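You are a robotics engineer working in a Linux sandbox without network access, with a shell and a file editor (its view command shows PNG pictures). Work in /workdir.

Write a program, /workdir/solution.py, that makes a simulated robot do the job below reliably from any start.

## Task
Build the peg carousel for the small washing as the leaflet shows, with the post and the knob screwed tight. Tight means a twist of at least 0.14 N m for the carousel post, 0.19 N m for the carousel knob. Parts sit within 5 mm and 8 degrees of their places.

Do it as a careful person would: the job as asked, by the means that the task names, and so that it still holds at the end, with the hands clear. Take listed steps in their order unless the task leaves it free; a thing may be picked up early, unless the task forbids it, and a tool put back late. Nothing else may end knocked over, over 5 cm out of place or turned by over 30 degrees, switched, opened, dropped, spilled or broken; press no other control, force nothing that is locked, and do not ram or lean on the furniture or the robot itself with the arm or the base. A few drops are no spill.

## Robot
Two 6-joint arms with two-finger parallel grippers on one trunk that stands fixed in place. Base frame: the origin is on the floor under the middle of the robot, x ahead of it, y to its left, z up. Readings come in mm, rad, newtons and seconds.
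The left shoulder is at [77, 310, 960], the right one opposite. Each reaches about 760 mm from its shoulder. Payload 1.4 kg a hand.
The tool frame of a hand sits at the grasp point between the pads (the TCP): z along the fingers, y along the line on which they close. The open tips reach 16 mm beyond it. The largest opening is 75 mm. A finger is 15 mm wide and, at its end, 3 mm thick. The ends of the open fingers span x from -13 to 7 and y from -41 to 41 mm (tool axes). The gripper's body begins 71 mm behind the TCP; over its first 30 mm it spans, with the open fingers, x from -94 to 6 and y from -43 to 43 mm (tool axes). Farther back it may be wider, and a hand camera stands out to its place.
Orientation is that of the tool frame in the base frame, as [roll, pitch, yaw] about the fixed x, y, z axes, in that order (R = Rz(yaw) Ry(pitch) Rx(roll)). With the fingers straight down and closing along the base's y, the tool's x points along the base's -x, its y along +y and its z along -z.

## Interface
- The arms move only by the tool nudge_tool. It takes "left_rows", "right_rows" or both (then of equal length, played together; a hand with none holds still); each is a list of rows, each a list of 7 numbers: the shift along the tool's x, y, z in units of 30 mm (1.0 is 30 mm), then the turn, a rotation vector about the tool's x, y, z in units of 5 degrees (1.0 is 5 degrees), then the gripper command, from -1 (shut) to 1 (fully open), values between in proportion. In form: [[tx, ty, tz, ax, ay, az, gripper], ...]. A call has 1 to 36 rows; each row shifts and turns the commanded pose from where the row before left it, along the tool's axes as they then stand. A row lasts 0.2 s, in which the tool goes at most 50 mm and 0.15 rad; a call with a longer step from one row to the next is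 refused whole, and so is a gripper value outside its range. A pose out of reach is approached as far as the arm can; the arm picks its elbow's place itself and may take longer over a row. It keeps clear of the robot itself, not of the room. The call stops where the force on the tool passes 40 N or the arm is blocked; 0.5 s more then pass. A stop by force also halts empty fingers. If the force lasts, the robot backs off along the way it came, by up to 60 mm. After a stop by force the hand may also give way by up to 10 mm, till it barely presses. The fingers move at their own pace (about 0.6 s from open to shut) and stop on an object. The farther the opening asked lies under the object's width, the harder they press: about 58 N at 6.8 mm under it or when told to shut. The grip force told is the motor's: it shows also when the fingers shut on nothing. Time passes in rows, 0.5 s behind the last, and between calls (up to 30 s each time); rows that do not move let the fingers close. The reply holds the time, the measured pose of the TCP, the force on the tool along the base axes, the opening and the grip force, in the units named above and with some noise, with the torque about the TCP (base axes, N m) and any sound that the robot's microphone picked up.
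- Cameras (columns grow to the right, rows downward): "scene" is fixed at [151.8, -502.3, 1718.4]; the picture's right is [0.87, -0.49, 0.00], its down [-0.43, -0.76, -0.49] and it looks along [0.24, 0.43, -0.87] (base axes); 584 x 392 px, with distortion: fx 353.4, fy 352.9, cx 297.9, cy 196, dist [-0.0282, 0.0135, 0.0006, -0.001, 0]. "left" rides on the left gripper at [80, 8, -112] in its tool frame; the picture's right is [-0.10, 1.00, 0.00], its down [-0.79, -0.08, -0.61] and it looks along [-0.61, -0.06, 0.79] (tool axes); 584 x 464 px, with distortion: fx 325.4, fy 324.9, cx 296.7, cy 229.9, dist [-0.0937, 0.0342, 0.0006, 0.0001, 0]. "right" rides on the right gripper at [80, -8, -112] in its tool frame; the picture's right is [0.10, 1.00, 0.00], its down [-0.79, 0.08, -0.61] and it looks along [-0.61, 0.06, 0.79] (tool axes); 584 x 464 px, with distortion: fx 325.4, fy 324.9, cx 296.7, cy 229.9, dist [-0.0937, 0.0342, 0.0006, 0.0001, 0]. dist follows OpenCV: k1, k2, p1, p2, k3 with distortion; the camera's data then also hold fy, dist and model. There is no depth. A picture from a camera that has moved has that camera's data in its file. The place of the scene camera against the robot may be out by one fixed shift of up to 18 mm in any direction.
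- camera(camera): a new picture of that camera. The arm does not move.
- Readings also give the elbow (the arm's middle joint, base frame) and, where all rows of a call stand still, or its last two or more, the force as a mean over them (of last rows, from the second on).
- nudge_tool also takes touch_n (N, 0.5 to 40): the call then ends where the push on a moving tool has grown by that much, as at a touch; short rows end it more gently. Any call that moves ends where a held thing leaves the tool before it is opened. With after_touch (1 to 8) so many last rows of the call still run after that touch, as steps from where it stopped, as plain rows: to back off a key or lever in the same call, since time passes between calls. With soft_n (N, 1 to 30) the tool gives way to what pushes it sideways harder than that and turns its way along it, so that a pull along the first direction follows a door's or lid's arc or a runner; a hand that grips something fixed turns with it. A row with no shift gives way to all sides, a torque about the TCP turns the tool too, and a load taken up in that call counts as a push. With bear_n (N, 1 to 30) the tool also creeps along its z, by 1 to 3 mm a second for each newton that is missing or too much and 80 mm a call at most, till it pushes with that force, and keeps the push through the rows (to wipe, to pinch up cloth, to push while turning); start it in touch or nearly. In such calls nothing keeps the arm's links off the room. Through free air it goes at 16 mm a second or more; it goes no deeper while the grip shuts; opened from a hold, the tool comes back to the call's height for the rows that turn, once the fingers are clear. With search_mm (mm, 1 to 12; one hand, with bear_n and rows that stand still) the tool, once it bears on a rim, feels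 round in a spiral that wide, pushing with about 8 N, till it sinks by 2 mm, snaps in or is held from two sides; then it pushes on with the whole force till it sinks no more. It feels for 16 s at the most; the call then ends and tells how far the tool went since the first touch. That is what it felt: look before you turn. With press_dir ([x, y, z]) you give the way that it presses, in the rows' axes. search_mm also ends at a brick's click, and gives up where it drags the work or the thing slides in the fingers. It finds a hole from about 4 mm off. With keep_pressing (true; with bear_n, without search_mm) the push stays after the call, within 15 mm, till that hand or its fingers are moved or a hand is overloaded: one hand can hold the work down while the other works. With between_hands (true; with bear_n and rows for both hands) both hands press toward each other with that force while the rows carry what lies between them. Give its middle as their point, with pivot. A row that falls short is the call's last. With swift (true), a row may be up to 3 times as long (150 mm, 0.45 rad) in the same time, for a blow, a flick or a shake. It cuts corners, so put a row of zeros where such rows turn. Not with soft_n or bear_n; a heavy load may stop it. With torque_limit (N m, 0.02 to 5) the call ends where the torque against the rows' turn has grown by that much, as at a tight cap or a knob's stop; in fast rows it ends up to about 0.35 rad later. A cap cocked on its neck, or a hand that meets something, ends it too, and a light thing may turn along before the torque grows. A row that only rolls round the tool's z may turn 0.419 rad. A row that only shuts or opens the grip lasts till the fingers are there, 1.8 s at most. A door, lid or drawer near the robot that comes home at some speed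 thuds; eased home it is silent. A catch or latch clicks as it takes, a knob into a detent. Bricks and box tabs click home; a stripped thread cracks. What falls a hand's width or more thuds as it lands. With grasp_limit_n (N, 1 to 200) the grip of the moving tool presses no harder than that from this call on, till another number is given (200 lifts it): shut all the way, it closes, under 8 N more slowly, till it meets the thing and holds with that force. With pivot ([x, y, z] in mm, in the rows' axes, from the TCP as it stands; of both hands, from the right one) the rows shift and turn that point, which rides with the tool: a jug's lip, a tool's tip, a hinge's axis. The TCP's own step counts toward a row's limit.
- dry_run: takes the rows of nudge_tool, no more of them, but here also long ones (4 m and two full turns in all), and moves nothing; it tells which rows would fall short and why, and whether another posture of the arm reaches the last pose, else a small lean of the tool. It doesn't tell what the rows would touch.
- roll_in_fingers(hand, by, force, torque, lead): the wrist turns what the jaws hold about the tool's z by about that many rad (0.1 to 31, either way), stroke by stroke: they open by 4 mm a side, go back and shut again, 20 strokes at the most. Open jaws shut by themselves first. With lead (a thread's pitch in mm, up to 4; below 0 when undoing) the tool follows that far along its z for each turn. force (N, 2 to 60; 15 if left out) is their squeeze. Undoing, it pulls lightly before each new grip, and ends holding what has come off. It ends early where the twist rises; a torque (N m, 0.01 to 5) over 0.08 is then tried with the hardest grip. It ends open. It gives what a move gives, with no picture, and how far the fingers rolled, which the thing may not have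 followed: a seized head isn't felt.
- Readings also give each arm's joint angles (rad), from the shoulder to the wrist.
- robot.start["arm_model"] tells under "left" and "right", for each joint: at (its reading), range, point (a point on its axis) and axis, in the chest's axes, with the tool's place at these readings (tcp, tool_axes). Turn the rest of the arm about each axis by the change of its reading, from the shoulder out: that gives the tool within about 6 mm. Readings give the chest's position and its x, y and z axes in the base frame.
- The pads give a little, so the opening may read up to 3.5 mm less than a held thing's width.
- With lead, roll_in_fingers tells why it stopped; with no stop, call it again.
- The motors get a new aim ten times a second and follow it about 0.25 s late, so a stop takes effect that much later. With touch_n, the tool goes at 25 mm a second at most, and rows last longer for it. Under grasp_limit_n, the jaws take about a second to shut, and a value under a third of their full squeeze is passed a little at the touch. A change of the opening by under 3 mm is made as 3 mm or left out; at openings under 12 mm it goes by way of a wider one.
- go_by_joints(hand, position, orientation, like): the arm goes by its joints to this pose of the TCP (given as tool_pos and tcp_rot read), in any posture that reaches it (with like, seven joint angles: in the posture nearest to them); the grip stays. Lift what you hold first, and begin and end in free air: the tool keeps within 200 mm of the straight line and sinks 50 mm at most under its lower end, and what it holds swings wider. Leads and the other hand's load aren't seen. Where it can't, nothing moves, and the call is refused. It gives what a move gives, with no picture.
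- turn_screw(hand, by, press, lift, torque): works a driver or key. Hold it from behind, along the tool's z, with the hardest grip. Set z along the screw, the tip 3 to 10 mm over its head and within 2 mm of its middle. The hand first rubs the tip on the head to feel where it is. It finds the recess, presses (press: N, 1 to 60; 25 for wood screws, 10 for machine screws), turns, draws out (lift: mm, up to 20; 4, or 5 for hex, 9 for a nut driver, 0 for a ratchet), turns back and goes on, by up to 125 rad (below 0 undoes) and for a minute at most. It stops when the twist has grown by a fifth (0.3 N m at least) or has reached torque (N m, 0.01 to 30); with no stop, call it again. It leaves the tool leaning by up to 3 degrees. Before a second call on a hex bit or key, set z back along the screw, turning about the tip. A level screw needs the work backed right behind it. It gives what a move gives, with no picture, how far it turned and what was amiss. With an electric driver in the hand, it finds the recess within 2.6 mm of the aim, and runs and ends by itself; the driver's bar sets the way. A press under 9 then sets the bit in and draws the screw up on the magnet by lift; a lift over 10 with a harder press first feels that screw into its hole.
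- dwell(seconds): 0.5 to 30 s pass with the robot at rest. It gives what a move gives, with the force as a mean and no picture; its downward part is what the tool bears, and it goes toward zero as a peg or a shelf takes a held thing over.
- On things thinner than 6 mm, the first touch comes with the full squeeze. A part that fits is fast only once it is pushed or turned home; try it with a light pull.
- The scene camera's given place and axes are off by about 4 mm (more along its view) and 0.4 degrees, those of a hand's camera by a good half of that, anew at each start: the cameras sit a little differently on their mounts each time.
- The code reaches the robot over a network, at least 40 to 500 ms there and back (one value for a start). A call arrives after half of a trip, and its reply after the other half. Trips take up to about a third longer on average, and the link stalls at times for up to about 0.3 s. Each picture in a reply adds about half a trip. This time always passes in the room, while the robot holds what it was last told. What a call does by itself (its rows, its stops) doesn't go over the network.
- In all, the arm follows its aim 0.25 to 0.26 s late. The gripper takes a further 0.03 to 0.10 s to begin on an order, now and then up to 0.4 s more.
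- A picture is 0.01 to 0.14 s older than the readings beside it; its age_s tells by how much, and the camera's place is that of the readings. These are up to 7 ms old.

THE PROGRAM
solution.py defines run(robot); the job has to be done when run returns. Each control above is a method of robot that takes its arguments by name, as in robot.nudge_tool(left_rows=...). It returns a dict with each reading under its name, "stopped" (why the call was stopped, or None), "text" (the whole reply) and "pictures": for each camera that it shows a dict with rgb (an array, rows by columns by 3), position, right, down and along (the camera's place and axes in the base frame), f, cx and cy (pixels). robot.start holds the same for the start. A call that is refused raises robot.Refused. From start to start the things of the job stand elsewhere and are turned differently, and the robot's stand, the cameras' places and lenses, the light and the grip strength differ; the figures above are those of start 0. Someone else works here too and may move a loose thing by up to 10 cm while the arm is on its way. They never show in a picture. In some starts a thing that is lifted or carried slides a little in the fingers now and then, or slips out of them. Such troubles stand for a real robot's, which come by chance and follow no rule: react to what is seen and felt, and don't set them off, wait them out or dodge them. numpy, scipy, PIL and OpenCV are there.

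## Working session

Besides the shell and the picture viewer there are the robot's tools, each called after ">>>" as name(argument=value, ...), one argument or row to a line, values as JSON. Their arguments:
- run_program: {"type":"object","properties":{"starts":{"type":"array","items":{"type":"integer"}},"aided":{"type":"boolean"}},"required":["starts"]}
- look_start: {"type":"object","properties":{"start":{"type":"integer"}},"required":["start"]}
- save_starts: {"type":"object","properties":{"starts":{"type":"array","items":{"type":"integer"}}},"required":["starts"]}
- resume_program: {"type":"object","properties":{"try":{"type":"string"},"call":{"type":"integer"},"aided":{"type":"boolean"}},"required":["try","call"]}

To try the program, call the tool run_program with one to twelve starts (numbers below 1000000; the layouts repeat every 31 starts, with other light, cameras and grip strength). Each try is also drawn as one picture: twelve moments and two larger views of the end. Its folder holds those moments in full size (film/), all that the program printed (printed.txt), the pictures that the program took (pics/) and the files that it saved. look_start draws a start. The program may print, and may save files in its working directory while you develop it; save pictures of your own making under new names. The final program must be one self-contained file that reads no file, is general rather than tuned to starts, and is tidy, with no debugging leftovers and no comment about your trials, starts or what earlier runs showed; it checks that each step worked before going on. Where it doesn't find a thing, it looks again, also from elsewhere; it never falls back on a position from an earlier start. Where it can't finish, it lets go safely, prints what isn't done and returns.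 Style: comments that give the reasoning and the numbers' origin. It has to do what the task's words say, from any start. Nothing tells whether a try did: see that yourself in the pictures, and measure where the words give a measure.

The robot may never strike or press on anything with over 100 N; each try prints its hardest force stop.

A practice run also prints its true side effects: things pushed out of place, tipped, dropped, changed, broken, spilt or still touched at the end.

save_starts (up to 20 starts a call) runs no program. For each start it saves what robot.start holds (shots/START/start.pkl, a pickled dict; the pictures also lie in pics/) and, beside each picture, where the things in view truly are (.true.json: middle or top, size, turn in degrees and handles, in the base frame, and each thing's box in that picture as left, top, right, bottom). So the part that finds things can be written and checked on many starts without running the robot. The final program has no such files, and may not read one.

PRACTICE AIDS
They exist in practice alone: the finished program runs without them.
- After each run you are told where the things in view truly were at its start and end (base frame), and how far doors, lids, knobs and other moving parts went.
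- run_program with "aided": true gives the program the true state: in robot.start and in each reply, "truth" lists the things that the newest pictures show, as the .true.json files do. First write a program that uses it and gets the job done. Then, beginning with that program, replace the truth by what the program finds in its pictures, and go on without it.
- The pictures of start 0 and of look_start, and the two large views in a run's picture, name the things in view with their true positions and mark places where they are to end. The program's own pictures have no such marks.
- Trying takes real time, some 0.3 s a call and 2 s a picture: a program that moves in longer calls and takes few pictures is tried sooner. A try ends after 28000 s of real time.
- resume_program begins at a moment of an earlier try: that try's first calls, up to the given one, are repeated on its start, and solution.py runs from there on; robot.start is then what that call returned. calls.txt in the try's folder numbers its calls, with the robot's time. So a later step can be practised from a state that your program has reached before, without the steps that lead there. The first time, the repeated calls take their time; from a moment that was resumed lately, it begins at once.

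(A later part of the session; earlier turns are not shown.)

View /workdir/v/a.png

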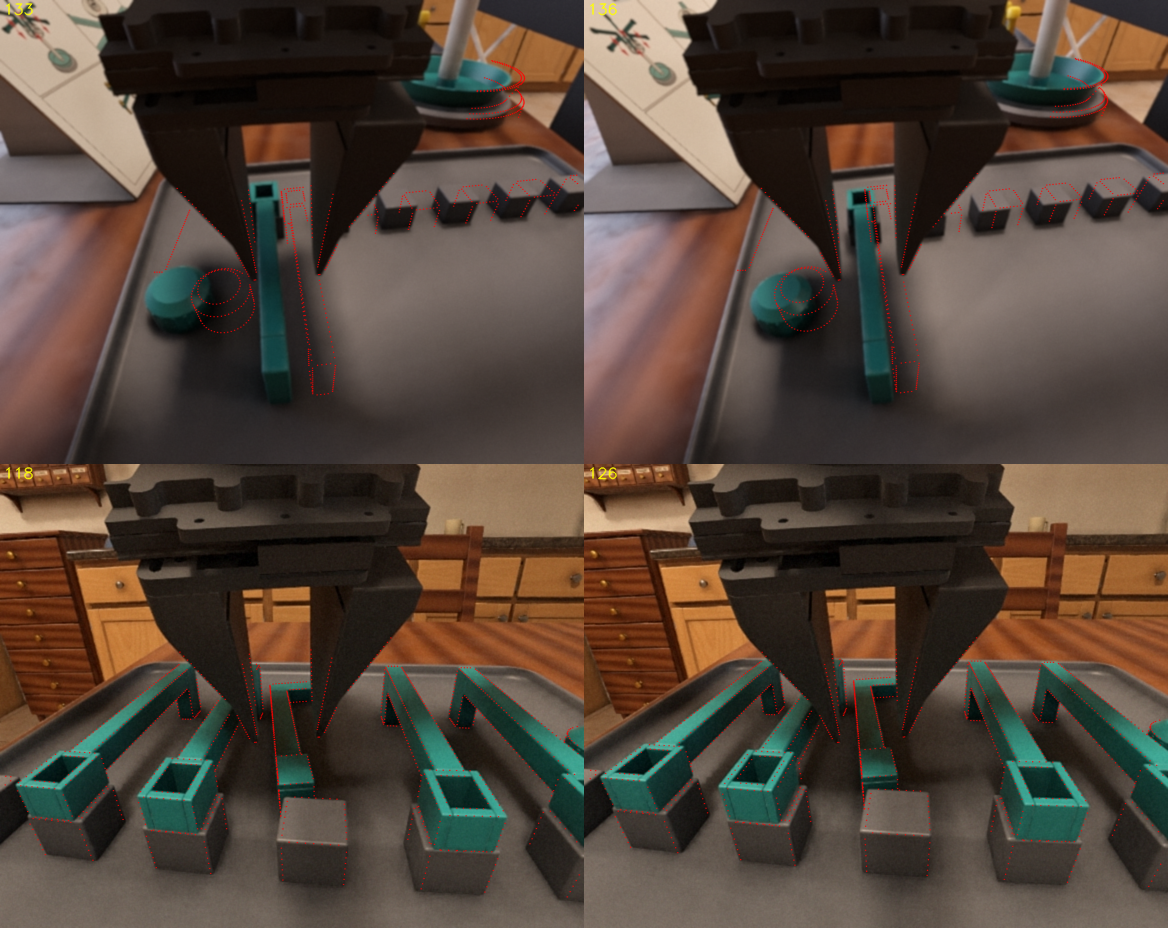

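```bash
cd /workdir/dev; wc -l src/*.py; cat src/h_job.py
```

```text
   202 src/a_geometry.py
   255 src/b_shapes.py
   250 src/c_picture.py
   379 src/d_world.py
   194 src/e_finder.py
   317 src/f_hands.py
   417 src/g_moves.py
   505 src/h_job.py
  2519 total


# ----------------------------------------------------------------------------------- the job

ORDER = ("dish", "post", "hub", "arm", "disc", "knob", "peg")
# For each screwed part: the twist (N m) that the task asks for, and the length of its thread as the pictures show it sink.
SCREWED = {"post": (0.14, 6.0), "knob": (0.19, 7.2)}
PITCH = 1.25
# For each part: what it sits on, and how high on that.
STACK = {"dish": ("foot", 20), "post": ("foot", 24), "hub": ("post", 150), "disc": ("hub", 38), "knob": ("post", 202)}


class Builder(Mover):
    """The steps of the leaflet."""
    # Spots that cover the table as far as the hands reach, with the middle of each hand's half first.
    SPOTS = {"left": [(370, 490), (500, 490), (280, 490), (400, 620), (400, 360), (460, 220), (560, 350), (540, 630), (300, 200)],
             "right": [(370, -110), (480, 20), (280, -110), (520, -130), (380, -240), (480, 180), (300, 20), (520, -260)]}

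    def __init__(self, robot):
        super().__init__(robot)
        self.done = set()  # the foot once it is placed, the screwed parts once they are tight, and the inspection
        self.turned = dict.fromkeys(SCREWED, 0)

    # Finding

    def missing(self):
        counts = {**KIT, **dict.fromkeys(TRAYS, 1)}
        return [kind for kind, count in counts.items() if len(self.world.all(kind, doubted=False)) < count]

    def scan(self, hand, spot, distance, least_share, heading):
        """Looks at a spot and searches the picture for all that is missing; tells where it isn't sure."""
        try:
            if abs(hand.other.tool()[1, 3] - spot[1]) < 330:
                self.make_way(hand)
            self.watch(hand, np.array([*spot[:2], TRAY_Z + 15]), distance, 0, heading)
        except NoWay:
            return []
        picture = self.rig.shoot(hand)
        self.world.see(picture, hand.side, self.rig.openings(), most=30)
        finder = Finder(self.world, picture, hand.side, self.rig.openings(), least_share)
        finder.find_all()
        note("missing", self.missing(), np.array(finder.hints).round())
        return finder.hints

    def explore(self, hand, kinds, spots, least_share=0.8):
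        """Views these spots, and from nearer whatever they hint at, till none of kinds is missing."""
        followed = []
        for spot in spots:
            distance = 280
            while spot is not None and set(kinds) & set(self.missing()):
                ahead = least_share > 0.7 and distance == 280  # the first views show the parts' long sides
                hints = self.scan(hand, spot, distance, least_share, 0 if ahead else None)
                hints = [p for p in hints if np.linalg.norm(p - BASES[hand.side]) < 650
                         and all(np.linalg.norm(p - q) > 60 for q in followed)]
                spot, distance = next(iter(hints), None), 210
                followed += hints[:1]

    def survey(self):
        """The hands keep over the post's height till it is found, as all other parts are low."""
        world, left, right = self.world, self.hands["left"], self.hands["right"]
        self.explore(right, ("dish", "hub", "disc", "peg", "post", "foot"), self.SPOTS["right"])
        if world.one("post"):
            world.charted = TABLE_Z + 80
            self.fence()
        if world.one("foot"):  # seen by both hands, it ties their errors together
            self.scan(left, world.one("foot").T[:3, 3], 260, 0.8, 0)
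        self.explore(left, ("arm", "knob", "foot"), self.SPOTS["left"])
        for hand in (left, right):
            self.explore(hand, self.missing(), self.SPOTS[hand.side], 0.5)
        if not all(world.one(kind) for kind in ("foot", "post", "peg tray")):
            raise Trouble("not found: " + ", ".join(self.missing()))
        self.fence()
        world.charted = TABLE_Z

    def fence(self):
        """The leaflet stands behind the foot, beyond the trays; a wall along their far edges keeps the hands off it."""
        world = self.world
        far = max(apply(t.T, t.shape.corners)[:, 0].max() for t in world.things if t.kind in (*TRAYS, "foot"))
        T = at(far + 5, world.one("foot").T[1, 3] if world.one("foot") else 200, TABLE_Z)
        world.reset(world.one("leaflet") or world.add("leaflet", T, np.zeros((6, 6))), T, np.zeros((6, 6)))

    def search(self):
        """Finds again what was moved or dropped: round where it was last, then all over the table."""
        world = self.world
        for thing in [t for t in world.things if t.doubted]:
            spot = thing.T[:3, 3]
            nearer = sorted(self.hands.values(), key=lambda h: np.linalg.norm(spot - BASES[h.side]))
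            for hand, turned in ((nearer[0], 0), (nearer[0], 50), (nearer[0], -50), (nearer[1], 0)):
                if thing in world.things and thing.doubted:
                    hints = self.scan(hand, spot, 270, 0.7, bearing(spot - BASES[hand.side]) + turned)
                    self.explore(hand, [thing.kind], hints[:1], 0.6)
            for hand in nearer:
                self.explore(hand, [thing.kind], self.SPOTS[hand.side], 0.5)
        for thing in [t for t in world.things if t.doubted]:
            thing.doubted = False  # a part that was seen to go in and is nowhere else counts as in
            if not thing.fitted:
                world.remove(thing)

    def view_free(self, point, distance, pitch):
        """Yields a free hand each time it has got to a new view of a point."""
        hands = sorted((h for h in self.hands.values() if not h.held), key=lambda h: np.linalg.norm(point - h.tool()[:3, 3]))
        for turned, hand in itertools.product((0, 55, -55), hands):
            try:
                self.watch(hand, point, distance, pitch, bearing(point - BASES[hand.side]) + turned)
            except NoWay:
                continue
            yield hand

    def locate(self):
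        """Makes sure of where the carousel stands and how it is turned."""
        for hand in self.view_free(self.world.one("dish").T[:3, 3] + 110 * UP, 290, 20):
            if self.world.relocate(self.rig.shoot(hand), hand.side, self.rig.openings()):
                return
        raise Trouble("the carousel can't be made out")

    def confirm(self, thing):
        """Makes sure that a part has stayed in its seat; if no view shows it there, it is searched for."""
        views = self.view_free(apply(thing.T, thing.shape.middle), 210, 35)
        while not thing.sight and (hand := next(views, None)):
            self.rig.look([hand], thing, *self.world.carousel()[:2])
        if not thing.sight:
            thing.doubted = True
            self.search()
            if thing not in self.world.things:
                raise Trouble(f"the {thing.kind} has come off")

    def inspect(self):
        """Makes sure that all pegs still hang in their eyes; the knob holds the other parts."""
        self.locate()
        for peg in [t for t in self.world.all("peg") if not t.sight]:
            self.confirm(peg)
        self.done.add("inspection")

    # The foot

    def place_foot(self):
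        """The arms are short, so the foot is slid to where both hands reach all that has to go on it."""
        self.search()
        world, foot = self.world, self.world.one("foot")
        if foot is None:
            raise Trouble("the foot can't be found")
        room = [(t.shape, inv(t.T)) for t in world.things if t is not foot]

        def effort(T):
            total = 0
            for kind, z in (("dish", 20), ("post", 30), ("hub", 174), ("disc", 212), ("knob", 232), ("arm", 178), ("peg", 162)):
                out = {"arm": 31 - TENON_X, "peg": 31 - TENON_X + EYE_X}.get(kind, 0)
                seats = [T @ at(z=z, yaw=yaw) @ at(out) for yaw in range(0, 360, 20)]
                costs = [[c.min() for _, _, c in self.costs(hand, world.all(kind), seats)] for hand in self.hands.values()]
                costs = np.minimum(np.min(costs, 0), [150 if t.lies() else 1000 for t in world.all(kind)])
                total += costs.max(initial=0) + costs.sum() / 6
            # The carousel is 150 mm in radius, and beside it the hand needs 85 mm to get down to the last parts.
            nearest = min((apart(T, t.T) for t in world.all("peg") + world.all("arm")), default=235)
            return total + max(235 - nearest, 0) + 0.03 * apart(T, foot.T)

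        def way_clear(T):
            rim = foot.shape.skin[foot.shape.skin[:, 2] < 20][::3]
            points = np.concatenate([apply(P, rim) for P in between(foot.T, T)])
            return all(shape.distance(apply(back, points)).min() > 4 for shape, back in room)

        places = [T for T in self.free_places(foot, [at(yaw=yaw_of(foot.T))], 20) if T[2, 3] == TABLE_Z and way_clear(T)]
        efforts = [effort(T) for T in places + [foot.T]]
        goal = (places + [foot.T])[np.argmin(efforts)]
        note("foot", foot.T[:2, 3], goal[:2, 3], min(efforts), efforts[-1], len(places))
        if apart(goal, foot.T) > 15:
            self.drag_foot(goal)
        self.done.add("foot")

    def drag_foot(self, goal):
        """Slides the foot by its stud. It takes about 12 N, at which the soft arm trails by some 50 mm."""
        world, foot = self.world, self.world.one("foot")
        plan = self.plan([foot], [Target(world, None, goal)])
        if plan is None:
            raise Trouble("no hand can slide the foot")
        hand, _, grasp, _ = plan
        self.grip(hand, foot, grasp)
        aim = world.place(foot)
        for _ in range(6):
            rest = (goal[:3, 3] - world.place(foot)[:3, 3]) * [1, 1, 0]
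            if np.linalg.norm(rest) < 8 or not hand.holds():
                break
            aim = moved(aim, rest)
            hand.slide(raised(aim, 10) @ grasp.T, 10)

        def here():
            return at(*world.place(foot)[:2, 3], TABLE_Z, yaw_of(world.place(foot)))

        for _ in range(2):  # takes the pull off, so that the hand doesn't spring on when it opens
            hand.slide(here() @ grasp.T, 10)
        world.reset(foot, here(), spread([3, 3, 0.05], [0.03, 0.03, 0.01]))
        self.let_go(hand)
        self.rig.look([hand], foot)
        foot.doubted = not foot.sight
        if foot.doubted or apart(foot.T, goal) > 20:
            raise Trouble("the foot didn't get to its place")

    # Mounting

    def targets(self, kind):
        """The free places for a kind of part, with the hub spun by each angle that it may be."""
        world, spins, toll = self.world, (0,), 30
        if kind == "arm":
            places = [(world.one("hub"), T @ at(-TENON_X, 0, 4)) for T in SOCKETS]
            spins = range(-170, 181, 10) if world.all("arm", fitted=True) else spins
        elif kind == "peg":  # should the knob clamp the hub, a spin the other way would undo the screws
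            places = [(arm, at(EYE_X, 0, -16, yaw)) for arm in world.all("arm") for yaw in (0, 180)]
            spins, toll = range(-180, 1, 10), 60
        else:
            height = STACK[kind][1] + (SCREWED[kind][1] if kind in SCREWED else 0)
            places = [(world.one(STACK[kind][0]), at(z=height, yaw=yaw)) for yaw in range(0, 360, 15)]
        targets = []
        for parent, T in places:
            gap = min((apart(parent.T @ T, t.T) for t in world.all(kind, fitted=True)), default=50)
            if gap > 20:  # arms side by side leave room at the other sockets for a hand that comes level
                targets += [Target(world, parent, T, a, (toll + abs(a) / 5) * (a != 0) + 10 * (kind == "arm" and gap > 110))
                            for a in spins]
        return targets

    def choices(self, kind):
        """The loose parts to choose from, in groups. A lying arm goes in as early as it can, while there is room."""
        loose = self.world.all(kind, fitted=False)

        def covers(upper, lower):
            points = np.concatenate([apply(raised(lower.T, z), lower.shape.skin) for z in (6, 14, 22, 30)])
            return upper is not lower and upper.shape.distance(apply(inv(upper.T), points)).min() < 3

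        lying = [t for t in loose if t.lies()]
        free = [t for t in lying if not any(covers(upper, t) for upper in loose)]
        above = [t for t in loose if t not in lying and any(covers(t, lower) for lower in lying)]
        standing = [t for t in loose if t not in lying]
        return [group for group in ([free] if self.world.all("arm", fitted=True) else []) + [above, standing, free, lying] if group]

    def fetch(self, kind):
        """Takes a part that can then be brought to a free place, spinning the hub or re-laying the part if need be."""
        for _ in range(8):
            self.search()
            targets = self.targets(kind)
            for things in self.choices(kind):
                plan = self.plan(things, targets) or self.plan_relay(things, targets)
                if plan:
                    break
            else:
                raise Trouble(f"no {kind} is to be found where a hand can take it")
            hand, thing, grasp, target = plan
            if target.spin:
                self.spin(target.spin)
                continue
            self.take(hand, thing, grasp)
            if target.parent:
                return hand
            self.set_down(hand, target.T)
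        raise Trouble(f"the {kind} can't be brought within reach")

    def plan_relay(self, things, targets):
        """A plan that lays a part down at a free place, from where a hand can then bring it to one of targets."""
        for thing in things:
            rest = at(z=-self.world.floor(thing.T[:3, 3])) @ at(*-thing.T[:2, 3]) @ thing.T
            if not thing.lies() and thing.kind in ("peg", "post"):
                continue  # they would topple
            rest = RESTS["arm"][2][0] if thing.kind == "arm" and not thing.lies() else rest
            yaws = range(0, 360, 30) if thing.kind in ("arm", "peg", "post") else (0,)
            ghosts = [Thing(thing.kind, T, None) for T in self.free_places(thing, [at(yaw=a) @ rest for a in yaws], 45)]
            if not ghosts:
                continue
            hands, extra = self.hands.values(), np.array([[target.cost] for target in targets])
            second = np.min([[(c + extra).min() for _, _, c in self.costs(h, ghosts, [t.T for t in targets])] for h in hands], 0)
            first = np.min([next(self.costs(h, [thing], [g.T for g in ghosts]))[2].min(1) for h in hands], 0)
            for k in np.argsort(first + second)[:40]:
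                if first[k] + second[k] < np.inf and self.plan([ghosts[k]], targets, ignore=[thing]):
                    plan = self.plan([thing], [Target(self.world, None, ghosts[k].T)])
                    if plan:
                        note("relay", ghosts[k].T[:3, 3])
                        return plan
        return None

    def best_target(self, hand):
        """The easiest free place for the part as it now sits in the fingers."""
        thing, drop = hand.held, HEIGHTS[hand.held.kind][1]
        local, options = cached(hand_balls, round(hand.width + 16)), []
        for target in self.targets(thing.kind):
            T = target.T @ inv(thing.T)
            poses = [raised(T, 3), raised(T, 3) @ BACK, raised(T, drop)]
            if thing.kind in SCREWED:  # a place from which the thread can be started is better
                target.cost += min(strain(hand, [target.T @ at(yaw=-45) @ inv(thing.T)]), 50)
            options.append((strain(hand, poses, 0.025) + target.cost + 50 * (target.spin != 0) + self.whim(), poses, target))
        for cost, poses, target in sorted(options, key=lambda o: o[0]):
            room = Room(hand, (), (), target.spin)
            if cost < np.inf and all(room.clearance(hand.joints(T), local) > 0 for T in poses):
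                return target
        raise NoWay(f"the {thing.kind} sits so in the fingers that it can't be brought in")

    def mount(self, kind):
        world = self.world
        hand = next((h for h in self.hands.values() if h.held), None) or self.fetch(kind)
        thing, target = hand.held, self.best_target(hand)
        for _ in range(3):
            if target.spin:
                self.spin(target.spin)
                target = self.best_target(hand)
        if target.spin:
            raise NoWay(f"no place for the {kind} comes within reach")
        parent, seat, insertion = target.parent, target.seat, Insertion(self, hand, target, *HEIGHTS[kind][1:])
        insertion.run()
        if kind in SCREWED:
            with contextlib.suppress(NoWay):
                self.park(hand.other)  # the turn needs the room
                insertion.eyes = [hand]
            self.turned[kind] = self.start_thread(hand, parent.T @ raised(seat, -2))
        world.fasten(thing, parent, seat)
        self.let_go(hand)
        self.rig.look(insertion.eyes, thing, *insertion.guides)
        note("after", thing.sight, to_step(inv(parent.T @ seat) @ thing.T) / [1, 1, 1, DEG, DEG, DEG])
        self.confirm(thing)

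    # Screwing

    def start_thread(self, hand, T):
        """Turns the held part on as far as the wrist goes, so that it can't topple when it is let go."""
        room, local = Room(hand), cached(hand_balls, round(hand.width + 16))
        poses = (T @ at(yaw=-angle) @ inv(hand.held.T) for angle in range(0, 121, 4))
        poses = list(itertools.takewhile(lambda P: strain(hand, (P, P @ BACK)) < np.inf and all(
            room.clearance(hand.joints(Q), local) > 0 for Q in (P, P @ BACK)), poses))
        note("start thread", 4 * len(poses))
        if len(poses) < 4:
            return 0
        hand.glide(poses + poses[-1:])
        return 4 * (len(poses) - 1)

    def plan_strokes(self, thing):
        """The hand, pitch and headings (falling, as a screw is tightened) of the longest clear stroke."""
        best = (0,)
        centre, local = at(*thing.T[:3, 3]), cached(hand_balls, ROUND_GRIPS[thing.kind][0] + 14)
        for hand, pitch in itertools.product(self.hands.values(), range(0, 51, 5)):
            room = Room(hand, [thing], ())
            headings = bearing(centre[:3, 3] - BASES[hand.side]) + np.arange(90, -91, -6)

            def free(heading):
                T = centre @ round_grip(thing.kind, heading, pitch)
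                return strain(hand, (T, raised(T, 12), raised(T, -10))) < np.inf and room.clearance(hand.joints(T), local) > 0.5

            for usable, run in itertools.groupby(headings, free):
                run = list(run)
                if usable and len(run) - pitch / 10 > best[0]:
                    best = (len(run) - pitch / 10, hand, pitch, run)
        if best[0] < 2:
            raise Trouble(f"no hand can turn the {thing.kind}")
        return best[1:]

    def screw(self, kind):
        """Runs a part down in long strokes, and once the twist rises, turns it on in small steps till it is tight.

        The robot's own stop on torque is too coarse for twists as small as its joints' friction. So the twist is read
        at rest after each piece of a stroke, less what it read while the thread ran free.
        """
        world, thing = self.world, self.world.one(kind)
        (twist_asked, length), width = SCREWED[kind], ROUND_GRIPS[kind][0]
        guides = world.all("dish") + world.all("disc", fitted=True)
        hand, pitch, headings = self.plan_strokes(thing)
        note("strokes", hand.side, pitch, headings[0], headings[-1])
        middle, twists = headings[len(headings) // 2], []

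        def grasp(heading, press=0):
            return at(*thing.T[:3, 3] - press * UP) @ round_grip(kind, heading, pitch)

        def stroke(start, end, pace, press=0):
            if hand.glide([grasp(h, press) for h in np.linspace(start, end, 2 + int(abs(end - start) / pace))[1:]]):
                raise Trouble("the hand met something")

        def look():
            """The knob drags the arms round, so they are left out."""
            self.rig.look([hand], *guides, thing, most=0 if kind == "knob" else 8)
            if not any(guide.sight for guide in guides):
                raise Trouble("the carousel isn't where it was")

        def rest():
            """The mm of thread that should be left."""
            return max(length - PITCH * self.turned[kind] / 360, 0)

        def tighten():
            """One stroke with shut fingers; tells where it ended and whether the part is tight."""
            heading, snug = headings[0], False
            while heading > headings[-1] and len(twists) < 30:
                angle = min(5 if snug else 20 if rest() < 1.6 else 90, heading - headings[-1])
                # The bare foot turns along at about 0.1 N m; each mm of pressing (2 N) adds some 0.03 N m to that.
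                press = (min(5 + 0.7 * len(twists), 10) if snug else 2.5) if kind == "post" else 0.5
                stroke(heading, heading - angle, 2 if snug else 7.5, press)
                heading, self.turned[kind] = heading - angle, self.turned[kind] + angle
                twist = hand.reading("ft_torque")[2] - np.median(hand.idle_twists)
                note("piece", self.turned[kind], twist, hand.reading("ft_torque"), hand.reading("contact_force"))
                if rest() > 1.6:
                    hand.idle_twists.append(hand.reading("ft_torque")[2])
                elif snug or twist > 0.09:  # a free run scatters by 0.04 N m
                    twists.append(twist)
                    # Where the pads slip before the full margin is reached, the mean of several readings has to do.
                    if twist > twist_asked + (0.06 if snug else 0.14) or len(twists) > 12 and np.mean(twists[-6:]) > twist_asked + 0.015:
                        return heading, True
                    snug = twist > 0.09
            return heading, False

        self.make_way(hand)
        hand.travel(raised(grasp(middle), 12), 75)
        look()
        self.confirm(thing)
        hand.asked = width + 16
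        hand.arrive(grasp(middle))
        heading, most = middle, max(self.turned[kind], 360 * length / PITCH) + 720
        while self.turned[kind] < most and len(twists) < 30:
            stroke(heading, headings[0], 7.5)
            hand.set_opening(0)
            if abs(hand.reading("opening") - width + 1) > 3.2:
                raise Trouble(f"the fingers missed the {kind}")
            heading, tight = tighten()
            hand.set_opening(75 if tight else width + 16)
            thing.seat = at(z=STACK[kind][1] + (0 if tight else rest()))
            world.shaken(3 if twists else 1, 5)
            if tight:
                print(f"The {kind} is tight at {twists[-1]:.2f} N m.")
                self.done.add(kind)
                hand.slide(hand.tool() @ BACK)
                for arm in world.all("arm", fitted=True):  # the clamp has levelled them
                    arm.T = arm.parent.T @ arm.seat
                return self.locate()
            look()
            note("height", thing.T[:3, 3])
        raise Trouble(f"the {kind} doesn't get tight")

    # The whole

    def recover(self, give_back):
        """After a trouble: notes what was dropped, frees the hands and, if so told, puts back what they hold."""
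        world = self.world
        for hand in self.hands.values():
            thing = hand.held
            if thing:
                self.rig.look([hand])
                if not hand.holds() or thing.sight is False and thing.kind == "dish":
                    T = world.place(thing)
                    world.reset(thing, at(*T[:2, 3], world.floor(T[:3, 3]), yaw_of(T)), spread([5, 5, 0.5], [1, 1, 5]))
                    thing.doubted, thing = True, None
            if thing is None and hand.asked < 10:
                hand.set_opening(hand.reading("opening") + 16)
            if Room(hand, (), ()).clearance(world.joints[hand.side], hand.outline()) < 4:
                T = raised(hand.tool(), HEIGHTS[thing.kind][1]) if thing else hand.tool() @ BACK
                if hand.reaches(T):
                    hand.slide(T, 6)
        if world.all("dish", fitted=True):
            with contextlib.suppress(Trouble):
                self.locate()
        for hand in self.hands.values():
            if hand.held and give_back:
                self.give_back(hand)

    def next_step(self):
        """The name and the doing of the first step of the leaflet that isn't done."""
        if "foot" not in self.done:
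            return "placing the foot", self.place_foot
        for kind in ORDER:
            if len(self.world.all(kind, fitted=True)) < KIT[kind]:
                return f"fitting the {kind}", lambda: self.mount(kind)
            if kind in SCREWED and kind not in self.done:
                return f"tightening the {kind}", lambda: self.screw(kind)
        return None if "inspection" in self.done else ("the last look", self.inspect)

    def build(self):
        self.survey()
        for _ in range(70):  # there are 21 steps
            if not self.next_step():
                return
            name, step = self.next_step()
            note("=====", name)
            try:
                step()
                self.failures = 0
            except Trouble as trouble:
                print(f"{name}: {trouble}")
                note("TROUBLE", trouble)
                self.failures += 1
                if self.failures == 8:
                    return
                with contextlib.suppress(Trouble):
                    self.recover(give_back=self.failures % (2 if isinstance(trouble, NoWay) else 4) == 0)

    def finish(self):
        """Puts down what is still held, takes the hands away and tells what is left to do."""
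        for hand in self.hands.values():
            with contextlib.suppress(Trouble):
                if hand.held:
                    self.recover(give_back=True)
        for hand in [*self.hands.values()] * 2:  # one may have to wait for the other
            with contextlib.suppress(Trouble):
                self.park(hand)
        print(f"Not done: {self.next_step()[0]} and all after it." if self.next_step() else "The carousel is built.")


def run(robot):
    builder = Builder(robot)
    try:
        builder.build()
    except (Trouble, robot.Refused) as trouble:
        print(f"Stopped: {trouble}")
    builder.finish()


def note(*words):
    pass
```

```bash
cd /workdir/dev; cat src/g_moves.py
```

```text
# --------------------------------------------------------------------------- taking and fitting

# For each round part: the width that is gripped, the height (on the part) of the fingers' lowest
# corner, and how far beyond the TCP the pads meet the part's axis.
ROUND_GRIPS = {"foot": (6.2, 24.8, 12.5), "post": (14, 162, 2), "hub": (24, 29, 8), "disc": (36, 4.5, 12),
               "knob": (34, 3, 9), "peg": (21, 48.5, 10)}
# For each part: how far it is drawn up to come free, how high over its seat it can be carried in, and
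# how high over its seat the close fit begins.
HEIGHTS = {"foot": (5, 5, 0), "dish": (30, 30, 4), "post": (55, 22, 2), "hub": (25, 72, 52), "arm": (35, 36, 22),
           "disc": (20, 34, 10), "knob": (25, 22, 2), "peg": (38, 62, 50)}
HOLDER_DEPTHS = {"post": 40, "peg": 23.8}  # these stand in holders on their tray
BACK = at(z=-32)  # so far a hand stays back along its fingers before it takes and after it lets go
DISH_SLANT = 24.4  # its wall goes out by 10 mm in 22 mm


def round_grip(kind, heading, pitch, depth=None):
    _, floor, usual = ROUND_GRIPS[kind]
    depth = depth or usual
    height = floor + (16 - depth) * np.cos(pitch * DEG) + 6 * abs(np.sin(pitch * DEG))
    return at(z=height) @ pointing(heading, pitch) @ at(z=-depth)


class Grasp:
    """A hand's pose T in a part's frame, the width that it meets there and how wide it opens for it.

    Where the hand can only get there leaning, it comes at the pose first; the pads then turn the part true.
    """

    def __init__(self, T, width, cost, first=None):
        self.T, self.width, self.cost, self.opening = T, width, cost, width + 16
        self.first = T if first is None else first


def grasps(kind, lying):
    """The ways to take a part. Steep hands see more and hang their camera higher."""
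    found = []
    if kind == "arm" and lying:  # across the bar's height; the fingers' lowest corner stays 1 mm over the floor
        for side, heading, x, pitch in itertools.product((-90, 90), (0, 180), (-10, 22), range(-50, 51, 10)):
            depth = 16 - (5.5 - 6.5 * abs(np.sin(pitch * DEG))) / np.cos(pitch * DEG)
            found.append(Grasp(at(x, 0, 28.3) @ turn(x=side) @ pointing(heading, pitch) @ at(z=-depth), 11.4, abs(pitch)))
    elif kind == "arm":
        for heading, x, pitch, lean in itertools.product((0, 180), (-15, 10), range(-20, 51, 10), (0, -6, 6, -12, 12)):
            T = at(x, 0, 28) @ pointing(heading, pitch) @ at(z=-8)
            found.append(Grasp(T, 9.7, abs(pitch) + 5 * abs(lean) + x / 5, at(z=28) @ turn(x=lean) @ at(z=-28) @ T))
    elif kind == "dish":
        for pitch, heading, s in itertools.product(range(0, 61, 10), range(0, 360, 15), (-1, 1)):
            T = at(yaw=heading) @ at(0, s * 61.5, 15.5) @ turn(x=-s * DISH_SLANT) @ pointing(0, pitch) @ at(z=-11)
            found.append(Grasp(T, 2.9, pitch))
    elif lying:  # slanting, so that the hand is over the table before and over the part after
        for pitch, heading in itertools.product(range(-70, 71, 10), range(0, 360, 90)):
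            found.append(Grasp(round_grip(kind, heading, pitch, 11.5), ROUND_GRIPS[kind][0], abs(pitch)))
    else:
        for pitch, heading in itertools.product(range(0, 61, 10), range(0, 360, 15)):
            found.append(Grasp(round_grip(kind, heading, pitch), ROUND_GRIPS[kind][0], pitch))
    return found


def strain(hand, poses, spare=0.04):
    """A cost that grows towards the joints' ends, infinite out of reach: the worst of some tool poses (or arrays)."""
    q = hand.world.rough_joints(hand.side, np.array(poses))
    room = hand.world.joint_room(hand.side, q)
    cost = 2 / np.maximum(room, 0.04) + 8 * q[..., 5] ** 2 + 15 * q[..., 4] ** 2 + 40 * np.maximum(1.1 - q[..., 2], 0) ** 2
    return np.where(room > spare, cost, np.inf).max(0)


class Target:
    """Where a part is to go: a seat in a parent's frame (the base frame for None), once the hub is spun so far."""

    def __init__(self, world, parent, seat, spin=0, cost=0):
        self.parent, self.seat, self.spin, self.cost = parent, seat, spin, cost
        self.T = seat if parent is None else world.spun(parent, spin) @ seat


class Mover:
    """Takes parts and fits them onto or into others."""

    def __init__(self, robot):
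        self.rig = Rig(robot)
        self.world, self.hands = self.rig.world, self.rig.hands
        self.failures = 0

    def whim(self, shape=None):
        """An extra cost by chance that grows with each failure of a step, so that another way is tried."""
        return self.rig.random.uniform(0, 25 * self.failures, shape)

    def costs(self, hand, things, targets):
        """For each thing: its grasps, and the cost of carrying it to each of targets with each of them."""
        lift, drop, _ = HEIGHTS[things[0].kind]
        putting = {}
        for thing in things:
            ways = cached(grasps, thing.kind, thing.lies())
            if thing.lies() not in putting:
                T = np.array(targets)[:, None] @ np.array([grasp.T for grasp in ways])
                putting[thing.lies()] = strain(hand, (T, T @ BACK, at(z=drop) @ T)) + [grasp.cost for grasp in ways]
            T = thing.T @ np.array([grasp.first for grasp in ways])
            yield thing, ways, putting[thing.lies()] + strain(hand, (T, T @ BACK, at(z=lift) @ T))

    def plan(self, things, targets, ignore=()):
        """The easiest (hand, thing, grasp, target) that is in reach and clear at both ends; None if there is none."""
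        lift, drop, _ = HEIGHTS[things[0].kind]
        options, rooms, known = [], {}, {}
        for hand in self.hands.values():
            for thing, ways, costs in self.costs(hand, things, [target.T for target in targets]):
                costs = costs + [[target.cost] for target in targets] + self.whim(costs.shape)
                options += [(costs[k, g], hand, thing, ways[g], targets[k]) for k, g in np.argwhere(costs < np.inf)]

        def clear(hand, grasp, place):
            """Whether the hand has room at a thing or a target."""
            if (hand, grasp, place) not in known:
                taking = isinstance(place, Thing)
                T, height = (place.T @ grasp.first, lift) if taking else (raised(place.T, 3) @ grasp.T, drop)
                if (hand, place) not in rooms:
                    rooms[hand, place] = Room(hand, [*ignore, *([place] if taking else things)], (), 0 if taking else place.spin)
                local = cached(hand_balls, round(grasp.opening))
                known[hand, grasp, place] = all(rooms[hand, place].clearance(hand.joints(P), local) > 0.5
                                                for P in (T, T @ BACK, raised(T, height / 2), raised(T, height)))
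            return known[hand, grasp, place]

        for cost, hand, thing, grasp, target in sorted(options, key=lambda o: o[0]):
            if clear(hand, grasp, thing) and clear(hand, grasp, target):
                note("plan", cost, hand.side, thing.kind, "grasp", grasp.cost, "spin", target.spin, len(known))
                return hand, thing, grasp, target
            if len(known) > 4000:  # each check takes some ms
                break
        return None

    def park(self, hand):
        """Takes a hand out of the other's way, to its own side."""
        s = 1 if hand.side == "left" else -1
        T = pose(pointing(s * 35, 15)[:3, :3], (260, s * 480, 1020))
        if apart(hand.tool(), T) > 40:
            hand.travel(T, None if hand.held else 75)

    def make_way(self, hand):
        """Parks the other hand; this one goes first where it is in the way of that."""
        try:
            self.park(hand.other)
        except NoWay:
            self.park(hand)
            self.park(hand.other)

    def go(self, hand, T, opening=None, berth=300):
        """Travels to T. The other hand is parked first if it is within berth of that place or blocks the way."""
        if np.linalg.norm(hand.other.tool()[:3, 3] - T[:3, 3]) > berth:
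            with contextlib.suppress(NoWay):
                return hand.travel(T, opening)
        self.make_way(hand)
        hand.travel(T, opening)

    def approach(self, hand, thing, grasp):
        """Brings the open fingers round a thing, looking twice on the way."""
        self.go(hand, thing.T @ grasp.first @ BACK, grasp.opening)
        self.rig.look([hand], thing)
        if thing.sight:
            hand.arrive(thing.T @ grasp.first @ at(z=-20), onward=hand.tool()[:3, 2])
            self.rig.look([hand], thing)
        if not thing.sight:
            thing.doubted = not thing.fitted
            raise Trouble(f"the {thing.kind} isn't where it was")
        if hand.slide(thing.T @ grasp.first, 7):
            raise Trouble("the hand met something")

    def grip(self, hand, thing, grasp):
        self.approach(hand, thing, grasp)
        hand.set_opening(0)
        if abs(hand.reading("opening") - grasp.width + 1) > 3.2:
            thing.doubted = True
            raise Trouble(f"the fingers missed the {thing.kind}")
        hand.width, hand.home = grasp.width, inv(self.world.one("peg tray").T) @ thing.T
        thing.T = thing.T @ grasp.first @ inv(grasp.T)
        self.world.take(thing, hand.side, spread(0.7, 1.5))

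    def take(self, hand, thing, grasp):
        self.grip(hand, thing, grasp)
        hand.slide(raised(hand.tool(), HEIGHTS[thing.kind][0]), 7)
        self.world.loosen([thing], spread(0.5, 1.5), np.eye(4))
        self.look_at_load(hand, [hand])
        note("in hand", to_step(grasp.T @ thing.T) / [1, 1, 1, DEG, DEG, DEG])

    def look_at_load(self, hand, eyes, *focus):
        if not hand.holds():
            raise Trouble(f"the {hand.held.kind} slipped out of the fingers")
        self.rig.look(eyes, *focus)

    def let_go(self, hand):
        hand.set_opening(hand.width + 16)
        hand.slide(hand.tool() @ BACK)

    def set_down(self, hand, T):
        """Puts what a hand holds down at a rest pose."""
        thing, lift = hand.held, HEIGHTS[hand.held.kind][0]
        self.go(hand, raised(T, lift + 5) @ inv(thing.T))
        for _ in range(2):
            self.look_at_load(hand, [hand])
            hand.arrive(raised(T, lift - 8) @ inv(thing.T), thing.T[:3, 3])
        hand.slide(T @ inv(thing.T), 5, touch_n=8)
        self.leave(hand, T)

    def leave(self, hand, T):
        """Lets go of a part that rests at T."""
        thing = hand.held
        self.world.reset(thing, T, spread([2, 2, 0.5], [1.5, 1.5, 3 if thing.kind in YAW_SIGMA or tilt_of(T) > 45 else 0.01]))
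        self.let_go(hand)
        self.rig.look([hand], thing)
        thing.doubted = not thing.sight

    def give_back(self, hand):
        """Puts what a hand holds back where it was; failing that, at a free place that the hand gets to."""
        thing, tray = hand.held, self.world.one("peg tray")
        with contextlib.suppress(NoWay):
            if thing.kind not in HOLDER_DEPTHS or tilt_of(hand.home) > 45:
                return self.set_down(hand, tray.T @ hand.home)
            Insertion(self, hand, Target(self.world, tray, hand.home), HEIGHTS[thing.kind][0], HOLDER_DEPTHS[thing.kind]).run()
            return self.leave(hand, tray.T @ hand.home)
        rests = [at(yaw=yaw) @ rest for rest, _ in RESTS[thing.kind] for yaw in range(0, 360, 45)]
        for T in sorted(self.free_places(thing, rests, 60), key=lambda T: strain(hand, [T @ inv(thing.T)]))[:40]:
            q = hand.joints(T @ inv(thing.T))
            if joint_room(q) > 0.02 and Room(hand, (), ()).clearance(q, cached(hand_balls, round(hand.width + 16))) > 0:
                with contextlib.suppress(NoWay):
                    return self.set_down(hand, T)
        raise NoWay(f"the {thing.kind} can't be put down")

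    def views(self, hand, point, distance, pitch):
        """(cost, tool pose, direction) for the views of a point from about that distance and pitch that are in reach."""
        mount, radial = self.world.mount(hand.side), bearing(point - BASES[hand.side])
        for turned, tipped, far, angle in itertools.product(range(-105, 106, 15), range(0, 51, 10), (1, 1.25, 1.6, 2.1), (12, 28)):
            # Up to 35 degrees from the fingers' direction, the gripper doesn't hide what the camera looks at.
            ray = np.array([-np.sin(angle * DEG), 0, np.cos(angle * DEG)])
            T = at(*point) @ pointing(radial + turned, tipped) @ at(*-mount[:3, 3] - far * distance * ray)
            cost = strain(hand, [T]) + 0.7 * abs(tipped + angle - 20 - pitch) + 70 * far
            if cost < np.inf:
                yield cost + self.whim(), T, T[:3, :3] @ ray

    @staticmethod
    def clear_views(hand, views, room):
        local = hand.outline(75)
        return (view for view in sorted(views, key=lambda v: v[0]) if room.clearance(hand.joints(view[1]), local) > 18)

    @staticmethod
    def take_view(hand, views):
        for _, T, ray in itertools.islice(views, 5):
            with contextlib.suppress(NoWay):
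                if np.abs(to_step(inv(hand.tool()) @ T) * [1, 1, 1, 150, 150, 150]).max() > 10 or hand.asked < 75:
                    hand.travel(T, 75)
                return ray
        raise NoWay("no camera can get a view")

    def watch(self, hand, point, distance, pitch=0, heading=None):
        """Brings a hand's camera to where it sees a point from about that distance, pitch and heading."""
        heading = bearing(point - BASES[hand.side]) if heading is None else heading
        views = [(cost + 0.6 * abs(wrap(bearing(ray) - heading)), T, ray) for cost, T, ray in self.views(hand, point, distance, pitch)]
        self.take_view(hand, self.clear_views(hand, views, Room(hand)))

    def witness(self, hand, poses, points, across):
        """Brings a camera to where it sees these points crosswise to another view, and tells its direction.

        The other hand will work at these poses; the points have to show with it at the first.
        """
        world, other, middle = self.world, hand.other, points.mean(0)
        joints = [other.joints(T) for T in poses]
        links = link_balls(*world.true_chain(other.side, joints[0])[1:])
        bodies = [(cached(hand_outline, round(other.reading("opening"))), poses[0])]
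        bodies += [(t.shape, t.T) for t in world.things if t.fitted]

        def with_sight(cost, T, ray):
            back = inv(T @ world.mount(hand.side))
            shown = len(unhidden(apply(back, points), [(shape, back @ P) for shape, P in bodies])) / len(points)
            behind_arm = (cdist(np.linspace(inv(back)[:3, 3], middle, 12), links[:, :3]) < links[:, 3]).any()
            return cost + 150 * (1 - shown) + 500 * behind_arm, T, ray

        views = [(cost + 200 * (across @ ray) ** 2, T, ray) for cost, T, ray in self.views(hand, middle, 190, 40)]
        views = itertools.islice(self.clear_views(hand, views, Room(hand, others=joints + [world.joints[other.side]])), 40)
        return self.take_view(hand, sorted(itertools.starmap(with_sight, views), key=lambda v: v[0]))

    def spin(self, angle):
        """Turns the hub by as much of that angle as one sweep allows: open fingers take a fitted arm round."""
        world, axis = self.world, at(*self.world.one("hub").T[:3, 3])
        angles = np.linspace(0, angle, 2 + int(abs(angle) / 4))
        turns = np.array([axis @ at(yaw=a) @ inv(axis) for a in angles])
        options = []
        for hand, arm, grasp in itertools.product(self.hands.values(), world.all("arm", fitted=True), cached(grasps, "arm", False)):
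            if np.allclose(grasp.first, grasp.T) and not hand.held:
                T = turns @ arm.T @ grasp.T
                costs = np.maximum.accumulate(strain(hand, (T, T @ BACK)))
                options += [(cost + grasp.cost - 2 * abs(angles[k]) + self.whim(), k, hand, arm, grasp) for k, cost in enumerate(costs)
                            if cost < np.inf and (abs(angles[k]) > 20 or k == len(angles) - 1)]
        for _, k, hand, arm, grasp in sorted(options, key=lambda o: o[0])[:600]:
            local = cached(hand_balls, round(grasp.opening))
            if all(Room(hand, [arm], (), angles[i]).clearance(hand.joints(turns[i] @ arm.T @ grasp.T @ back), local) > 2
                   for i in (0, k, k // 2) for back in (np.eye(4), BACK)):
                break
        else:
            raise Trouble("no hand can turn the hub")
        note("spin", angle, angles[k], hand.side)
        self.approach(hand, arm, grasp)
        hand.set_opening(grasp.width + 5)
        axis = at(*world.one("hub").T[:3, 3])
        hand.glide([axis @ at(yaw=angles[k] * t) @ inv(axis) @ arm.T @ grasp.T for t in eased(k + 3)])
        world.loosen(world.rotor(), spread(0, [0, 0, 2]), axis, at(yaw=angles[k]))
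        hand.width = grasp.width
        self.let_go(hand)
        world.shaken(0.5)
        self.rig.look([hand], arm, world.one("hub"))
        note("spun", yaw_of(world.one("hub").T))

    def free_places(self, thing, rests, step):
        """Poses on a grid at which a thing could rest, 12 mm from all else and within the span of the trays."""
        world = self.world
        corners = np.concatenate([apply(t.T, t.shape.corners) for t in world.things if t.kind in TRAYS])
        low, high = corners.min(0)[:2], corners.max(0)[:2]
        bodies = [(t.shape, inv(world.place(t))) for t in world.things if t is not thing]
        for x, y, rest in itertools.product(np.arange(low[0], high[0], step), np.arange(low[1], high[1], step), rests):
            T = at(x, y, world.floor(np.array([x, y, 0]))) @ rest
            points = apply(T, thing.shape.skin[::1 + len(thing.shape.skin) // 60])
            points[:, 2] = np.maximum(points[:, 2], T[2, 3] - rest[2, 3] + 12)  # the floor itself is no obstacle
            if (points[:, :2] > low).all() and all(
                    shape.beyond(apply(back, points), 12) or shape.distance(apply(back, points)).min() > 12 for shape, back in bodies):
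                yield T


class Insertion:
    """Brings the part that a hand holds into its seat, while the other hand's camera watches from the side."""
    # Where it keeps landing on the rim, the pictures err; then the aim goes round by about the fit's play.
    ROUND = 0.7 * np.array([(0, 0), (1, 0), (-1, 0), (0, 1), (0, -1), (0, 0), (0, 0)])  # for the tries after the first

    def __init__(self, mover, hand, target, drop, rim):
        self.mover, self.world, self.hand, self.thing = mover, mover.world, hand, hand.held
        self.parent, self.seat, self.drop, self.rim = target.parent, target.seat, drop, rim
        self.hover = rim + (6 if self.thing.kind == "post" else 3)  # heights are known to 1 mm, the long post's to 2 mm
        self.lead = np.array([TENON_X * (self.thing.kind == "arm"), 0, 0])  # the point that goes in first
        # The post and the foot are plain and soon hidden, so the parts on them stand in for them.
        self.guides = [self.parent] + [t for t in self.world.carousel() if t.kind in UNMISTAKABLE and t is not self.parent
                                       and self.parent.kind in ("foot", "post")]
        self.aside = np.zeros(2)  # is added to the aim
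        self.eyes, self.view = [hand], None  # the best camera first, and the direction of the other hand's view

    def over(self, height):
        """The tool pose with the part that high over its seat."""
        return self.parent.T @ raised(self.seat, height) @ at(*self.aside) @ inv(self.thing.T)

    def look(self, eyes):
        """Tells how far the leading point is from its seated place."""
        self.mover.look_at_load(self.hand, eyes, *self.guides, self.thing)
        return apply(inv(self.parent.T @ self.seat) @ self.world.place(self.thing), self.lead) - self.lead

    def new_view(self):
        T, skin = self.over(self.hover), self.thing.shape.skin
        points = apply(T @ self.thing.T, skin[np.argsort(np.linalg.norm(skin - self.lead, axis=1))[:24]])
        across = points.mean(0) - (T @ self.world.mount(self.hand.side))[:3, 3] if self.view is None else self.view
        with contextlib.suppress(NoWay):
            self.view = self.mover.witness(self.hand.other, [T, self.over(self.drop), self.over(0), self.over(0) @ BACK],
                                           points, across / np.linalg.norm(across))
            self.eyes = [self.hand.other, self.hand]
        note("view", self.view)

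    def carry_in(self):
        self.mover.go(self.hand, self.over(self.drop), berth=0)
        self.new_view()
        if self.view is None:
            self.mover.park(self.hand.other)
        self.world.loosen([self.thing], spread([1, 0.1, 1], [0.3, 2, 0.3]), np.eye(4))  # it may have slid between the pads
        note("carried", self.look(self.eyes))
        if not self.thing.sight or not any(guide.sight for guide in self.guides):
            raise Trouble(f"the {self.thing.kind} or its place can't be made out")
        if self.thing.kind == "post":  # its own hand's camera looks along it, so it takes two views from the side
            self.new_view()

    def align(self):
        """Practises the way down, ending over the rim, till the arm and the pictures agree on it."""
        for count in range(5):
            first = self.hand.arrivals == 0  # it may end 8 mm low
            self.hand.arrive(self.over(self.hover + 7 * first), apply(self.thing.T, self.lead))
            miss = self.look(self.eyes if count < 2 or self.thing.kind == "post" else self.eyes[-1:])
            note("hover", miss, "aside", self.aside)
            if np.linalg.norm(miss[:2] - self.aside) < 0.65 and abs(miss[2] - self.hover) < 1.5 and not first:
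                return
        if np.linalg.norm(miss - np.r_[self.aside, self.hover]) > 3.5:
            raise Trouble(f"the {self.thing.kind} can't be lined up")

    def enter(self):
        """Creeps past the rim, and goes on to the seat if it is in. Tells where the part got to."""
        self.hand.creep(self.over(self.hover), self.hover - self.rim + 2.5)
        if self.rim > 6:  # a push of 5 mm is about 10 N; the hub rocks by 3 mm under a peg
            depth = 7 if self.thing.kind == "peg" else 5
            self.hand.slide(self.over(self.rim - depth), 3)
            if self.thing.kind == "peg":
                self.world.shaken(0)
            miss = self.look(self.eyes[:1])
            note("probe", miss, self.hand.reading("contact_force"))
            if miss[2] > self.rim - 2.2:
                return miss
        for push in range(3):
            self.hand.slide(self.over(-1.5 - push), 5, touch_n=8 + 2 * push)
            miss = self.look(self.eyes[:1])
            note("pushed", miss, self.hand.reading("contact_force"))
            if not 1.5 < miss[2] < self.rim - 4:
                break
        return miss

    def run(self):
        self.carry_in()
        drift = np.zeros(2)  # how far from its aim the part lands
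        for tries, offset in enumerate(self.ROUND):
            self.align()
            miss = self.enter()
            if miss[2] < 1.5 and np.linalg.norm(miss[:2]) < (3.5 if self.rim > 6 else 2.5):
                return
            self.hand.slide(self.over(self.rim + 10), 5)
            drift += 0.4 * (np.clip(miss[:2] - self.aside, -1.5, 1.5) - drift)
            self.aside = offset - drift
            self.world.loosen([self.thing], spread(0.3, [0.1, 1.5, 0.1]), np.eye(4))  # a push turns it between the pads
            self.world.shaken(0.3, 1)
            if tries % 2:
                self.new_view()
        raise Trouble(f"the {self.thing.kind} doesn't go in")
```

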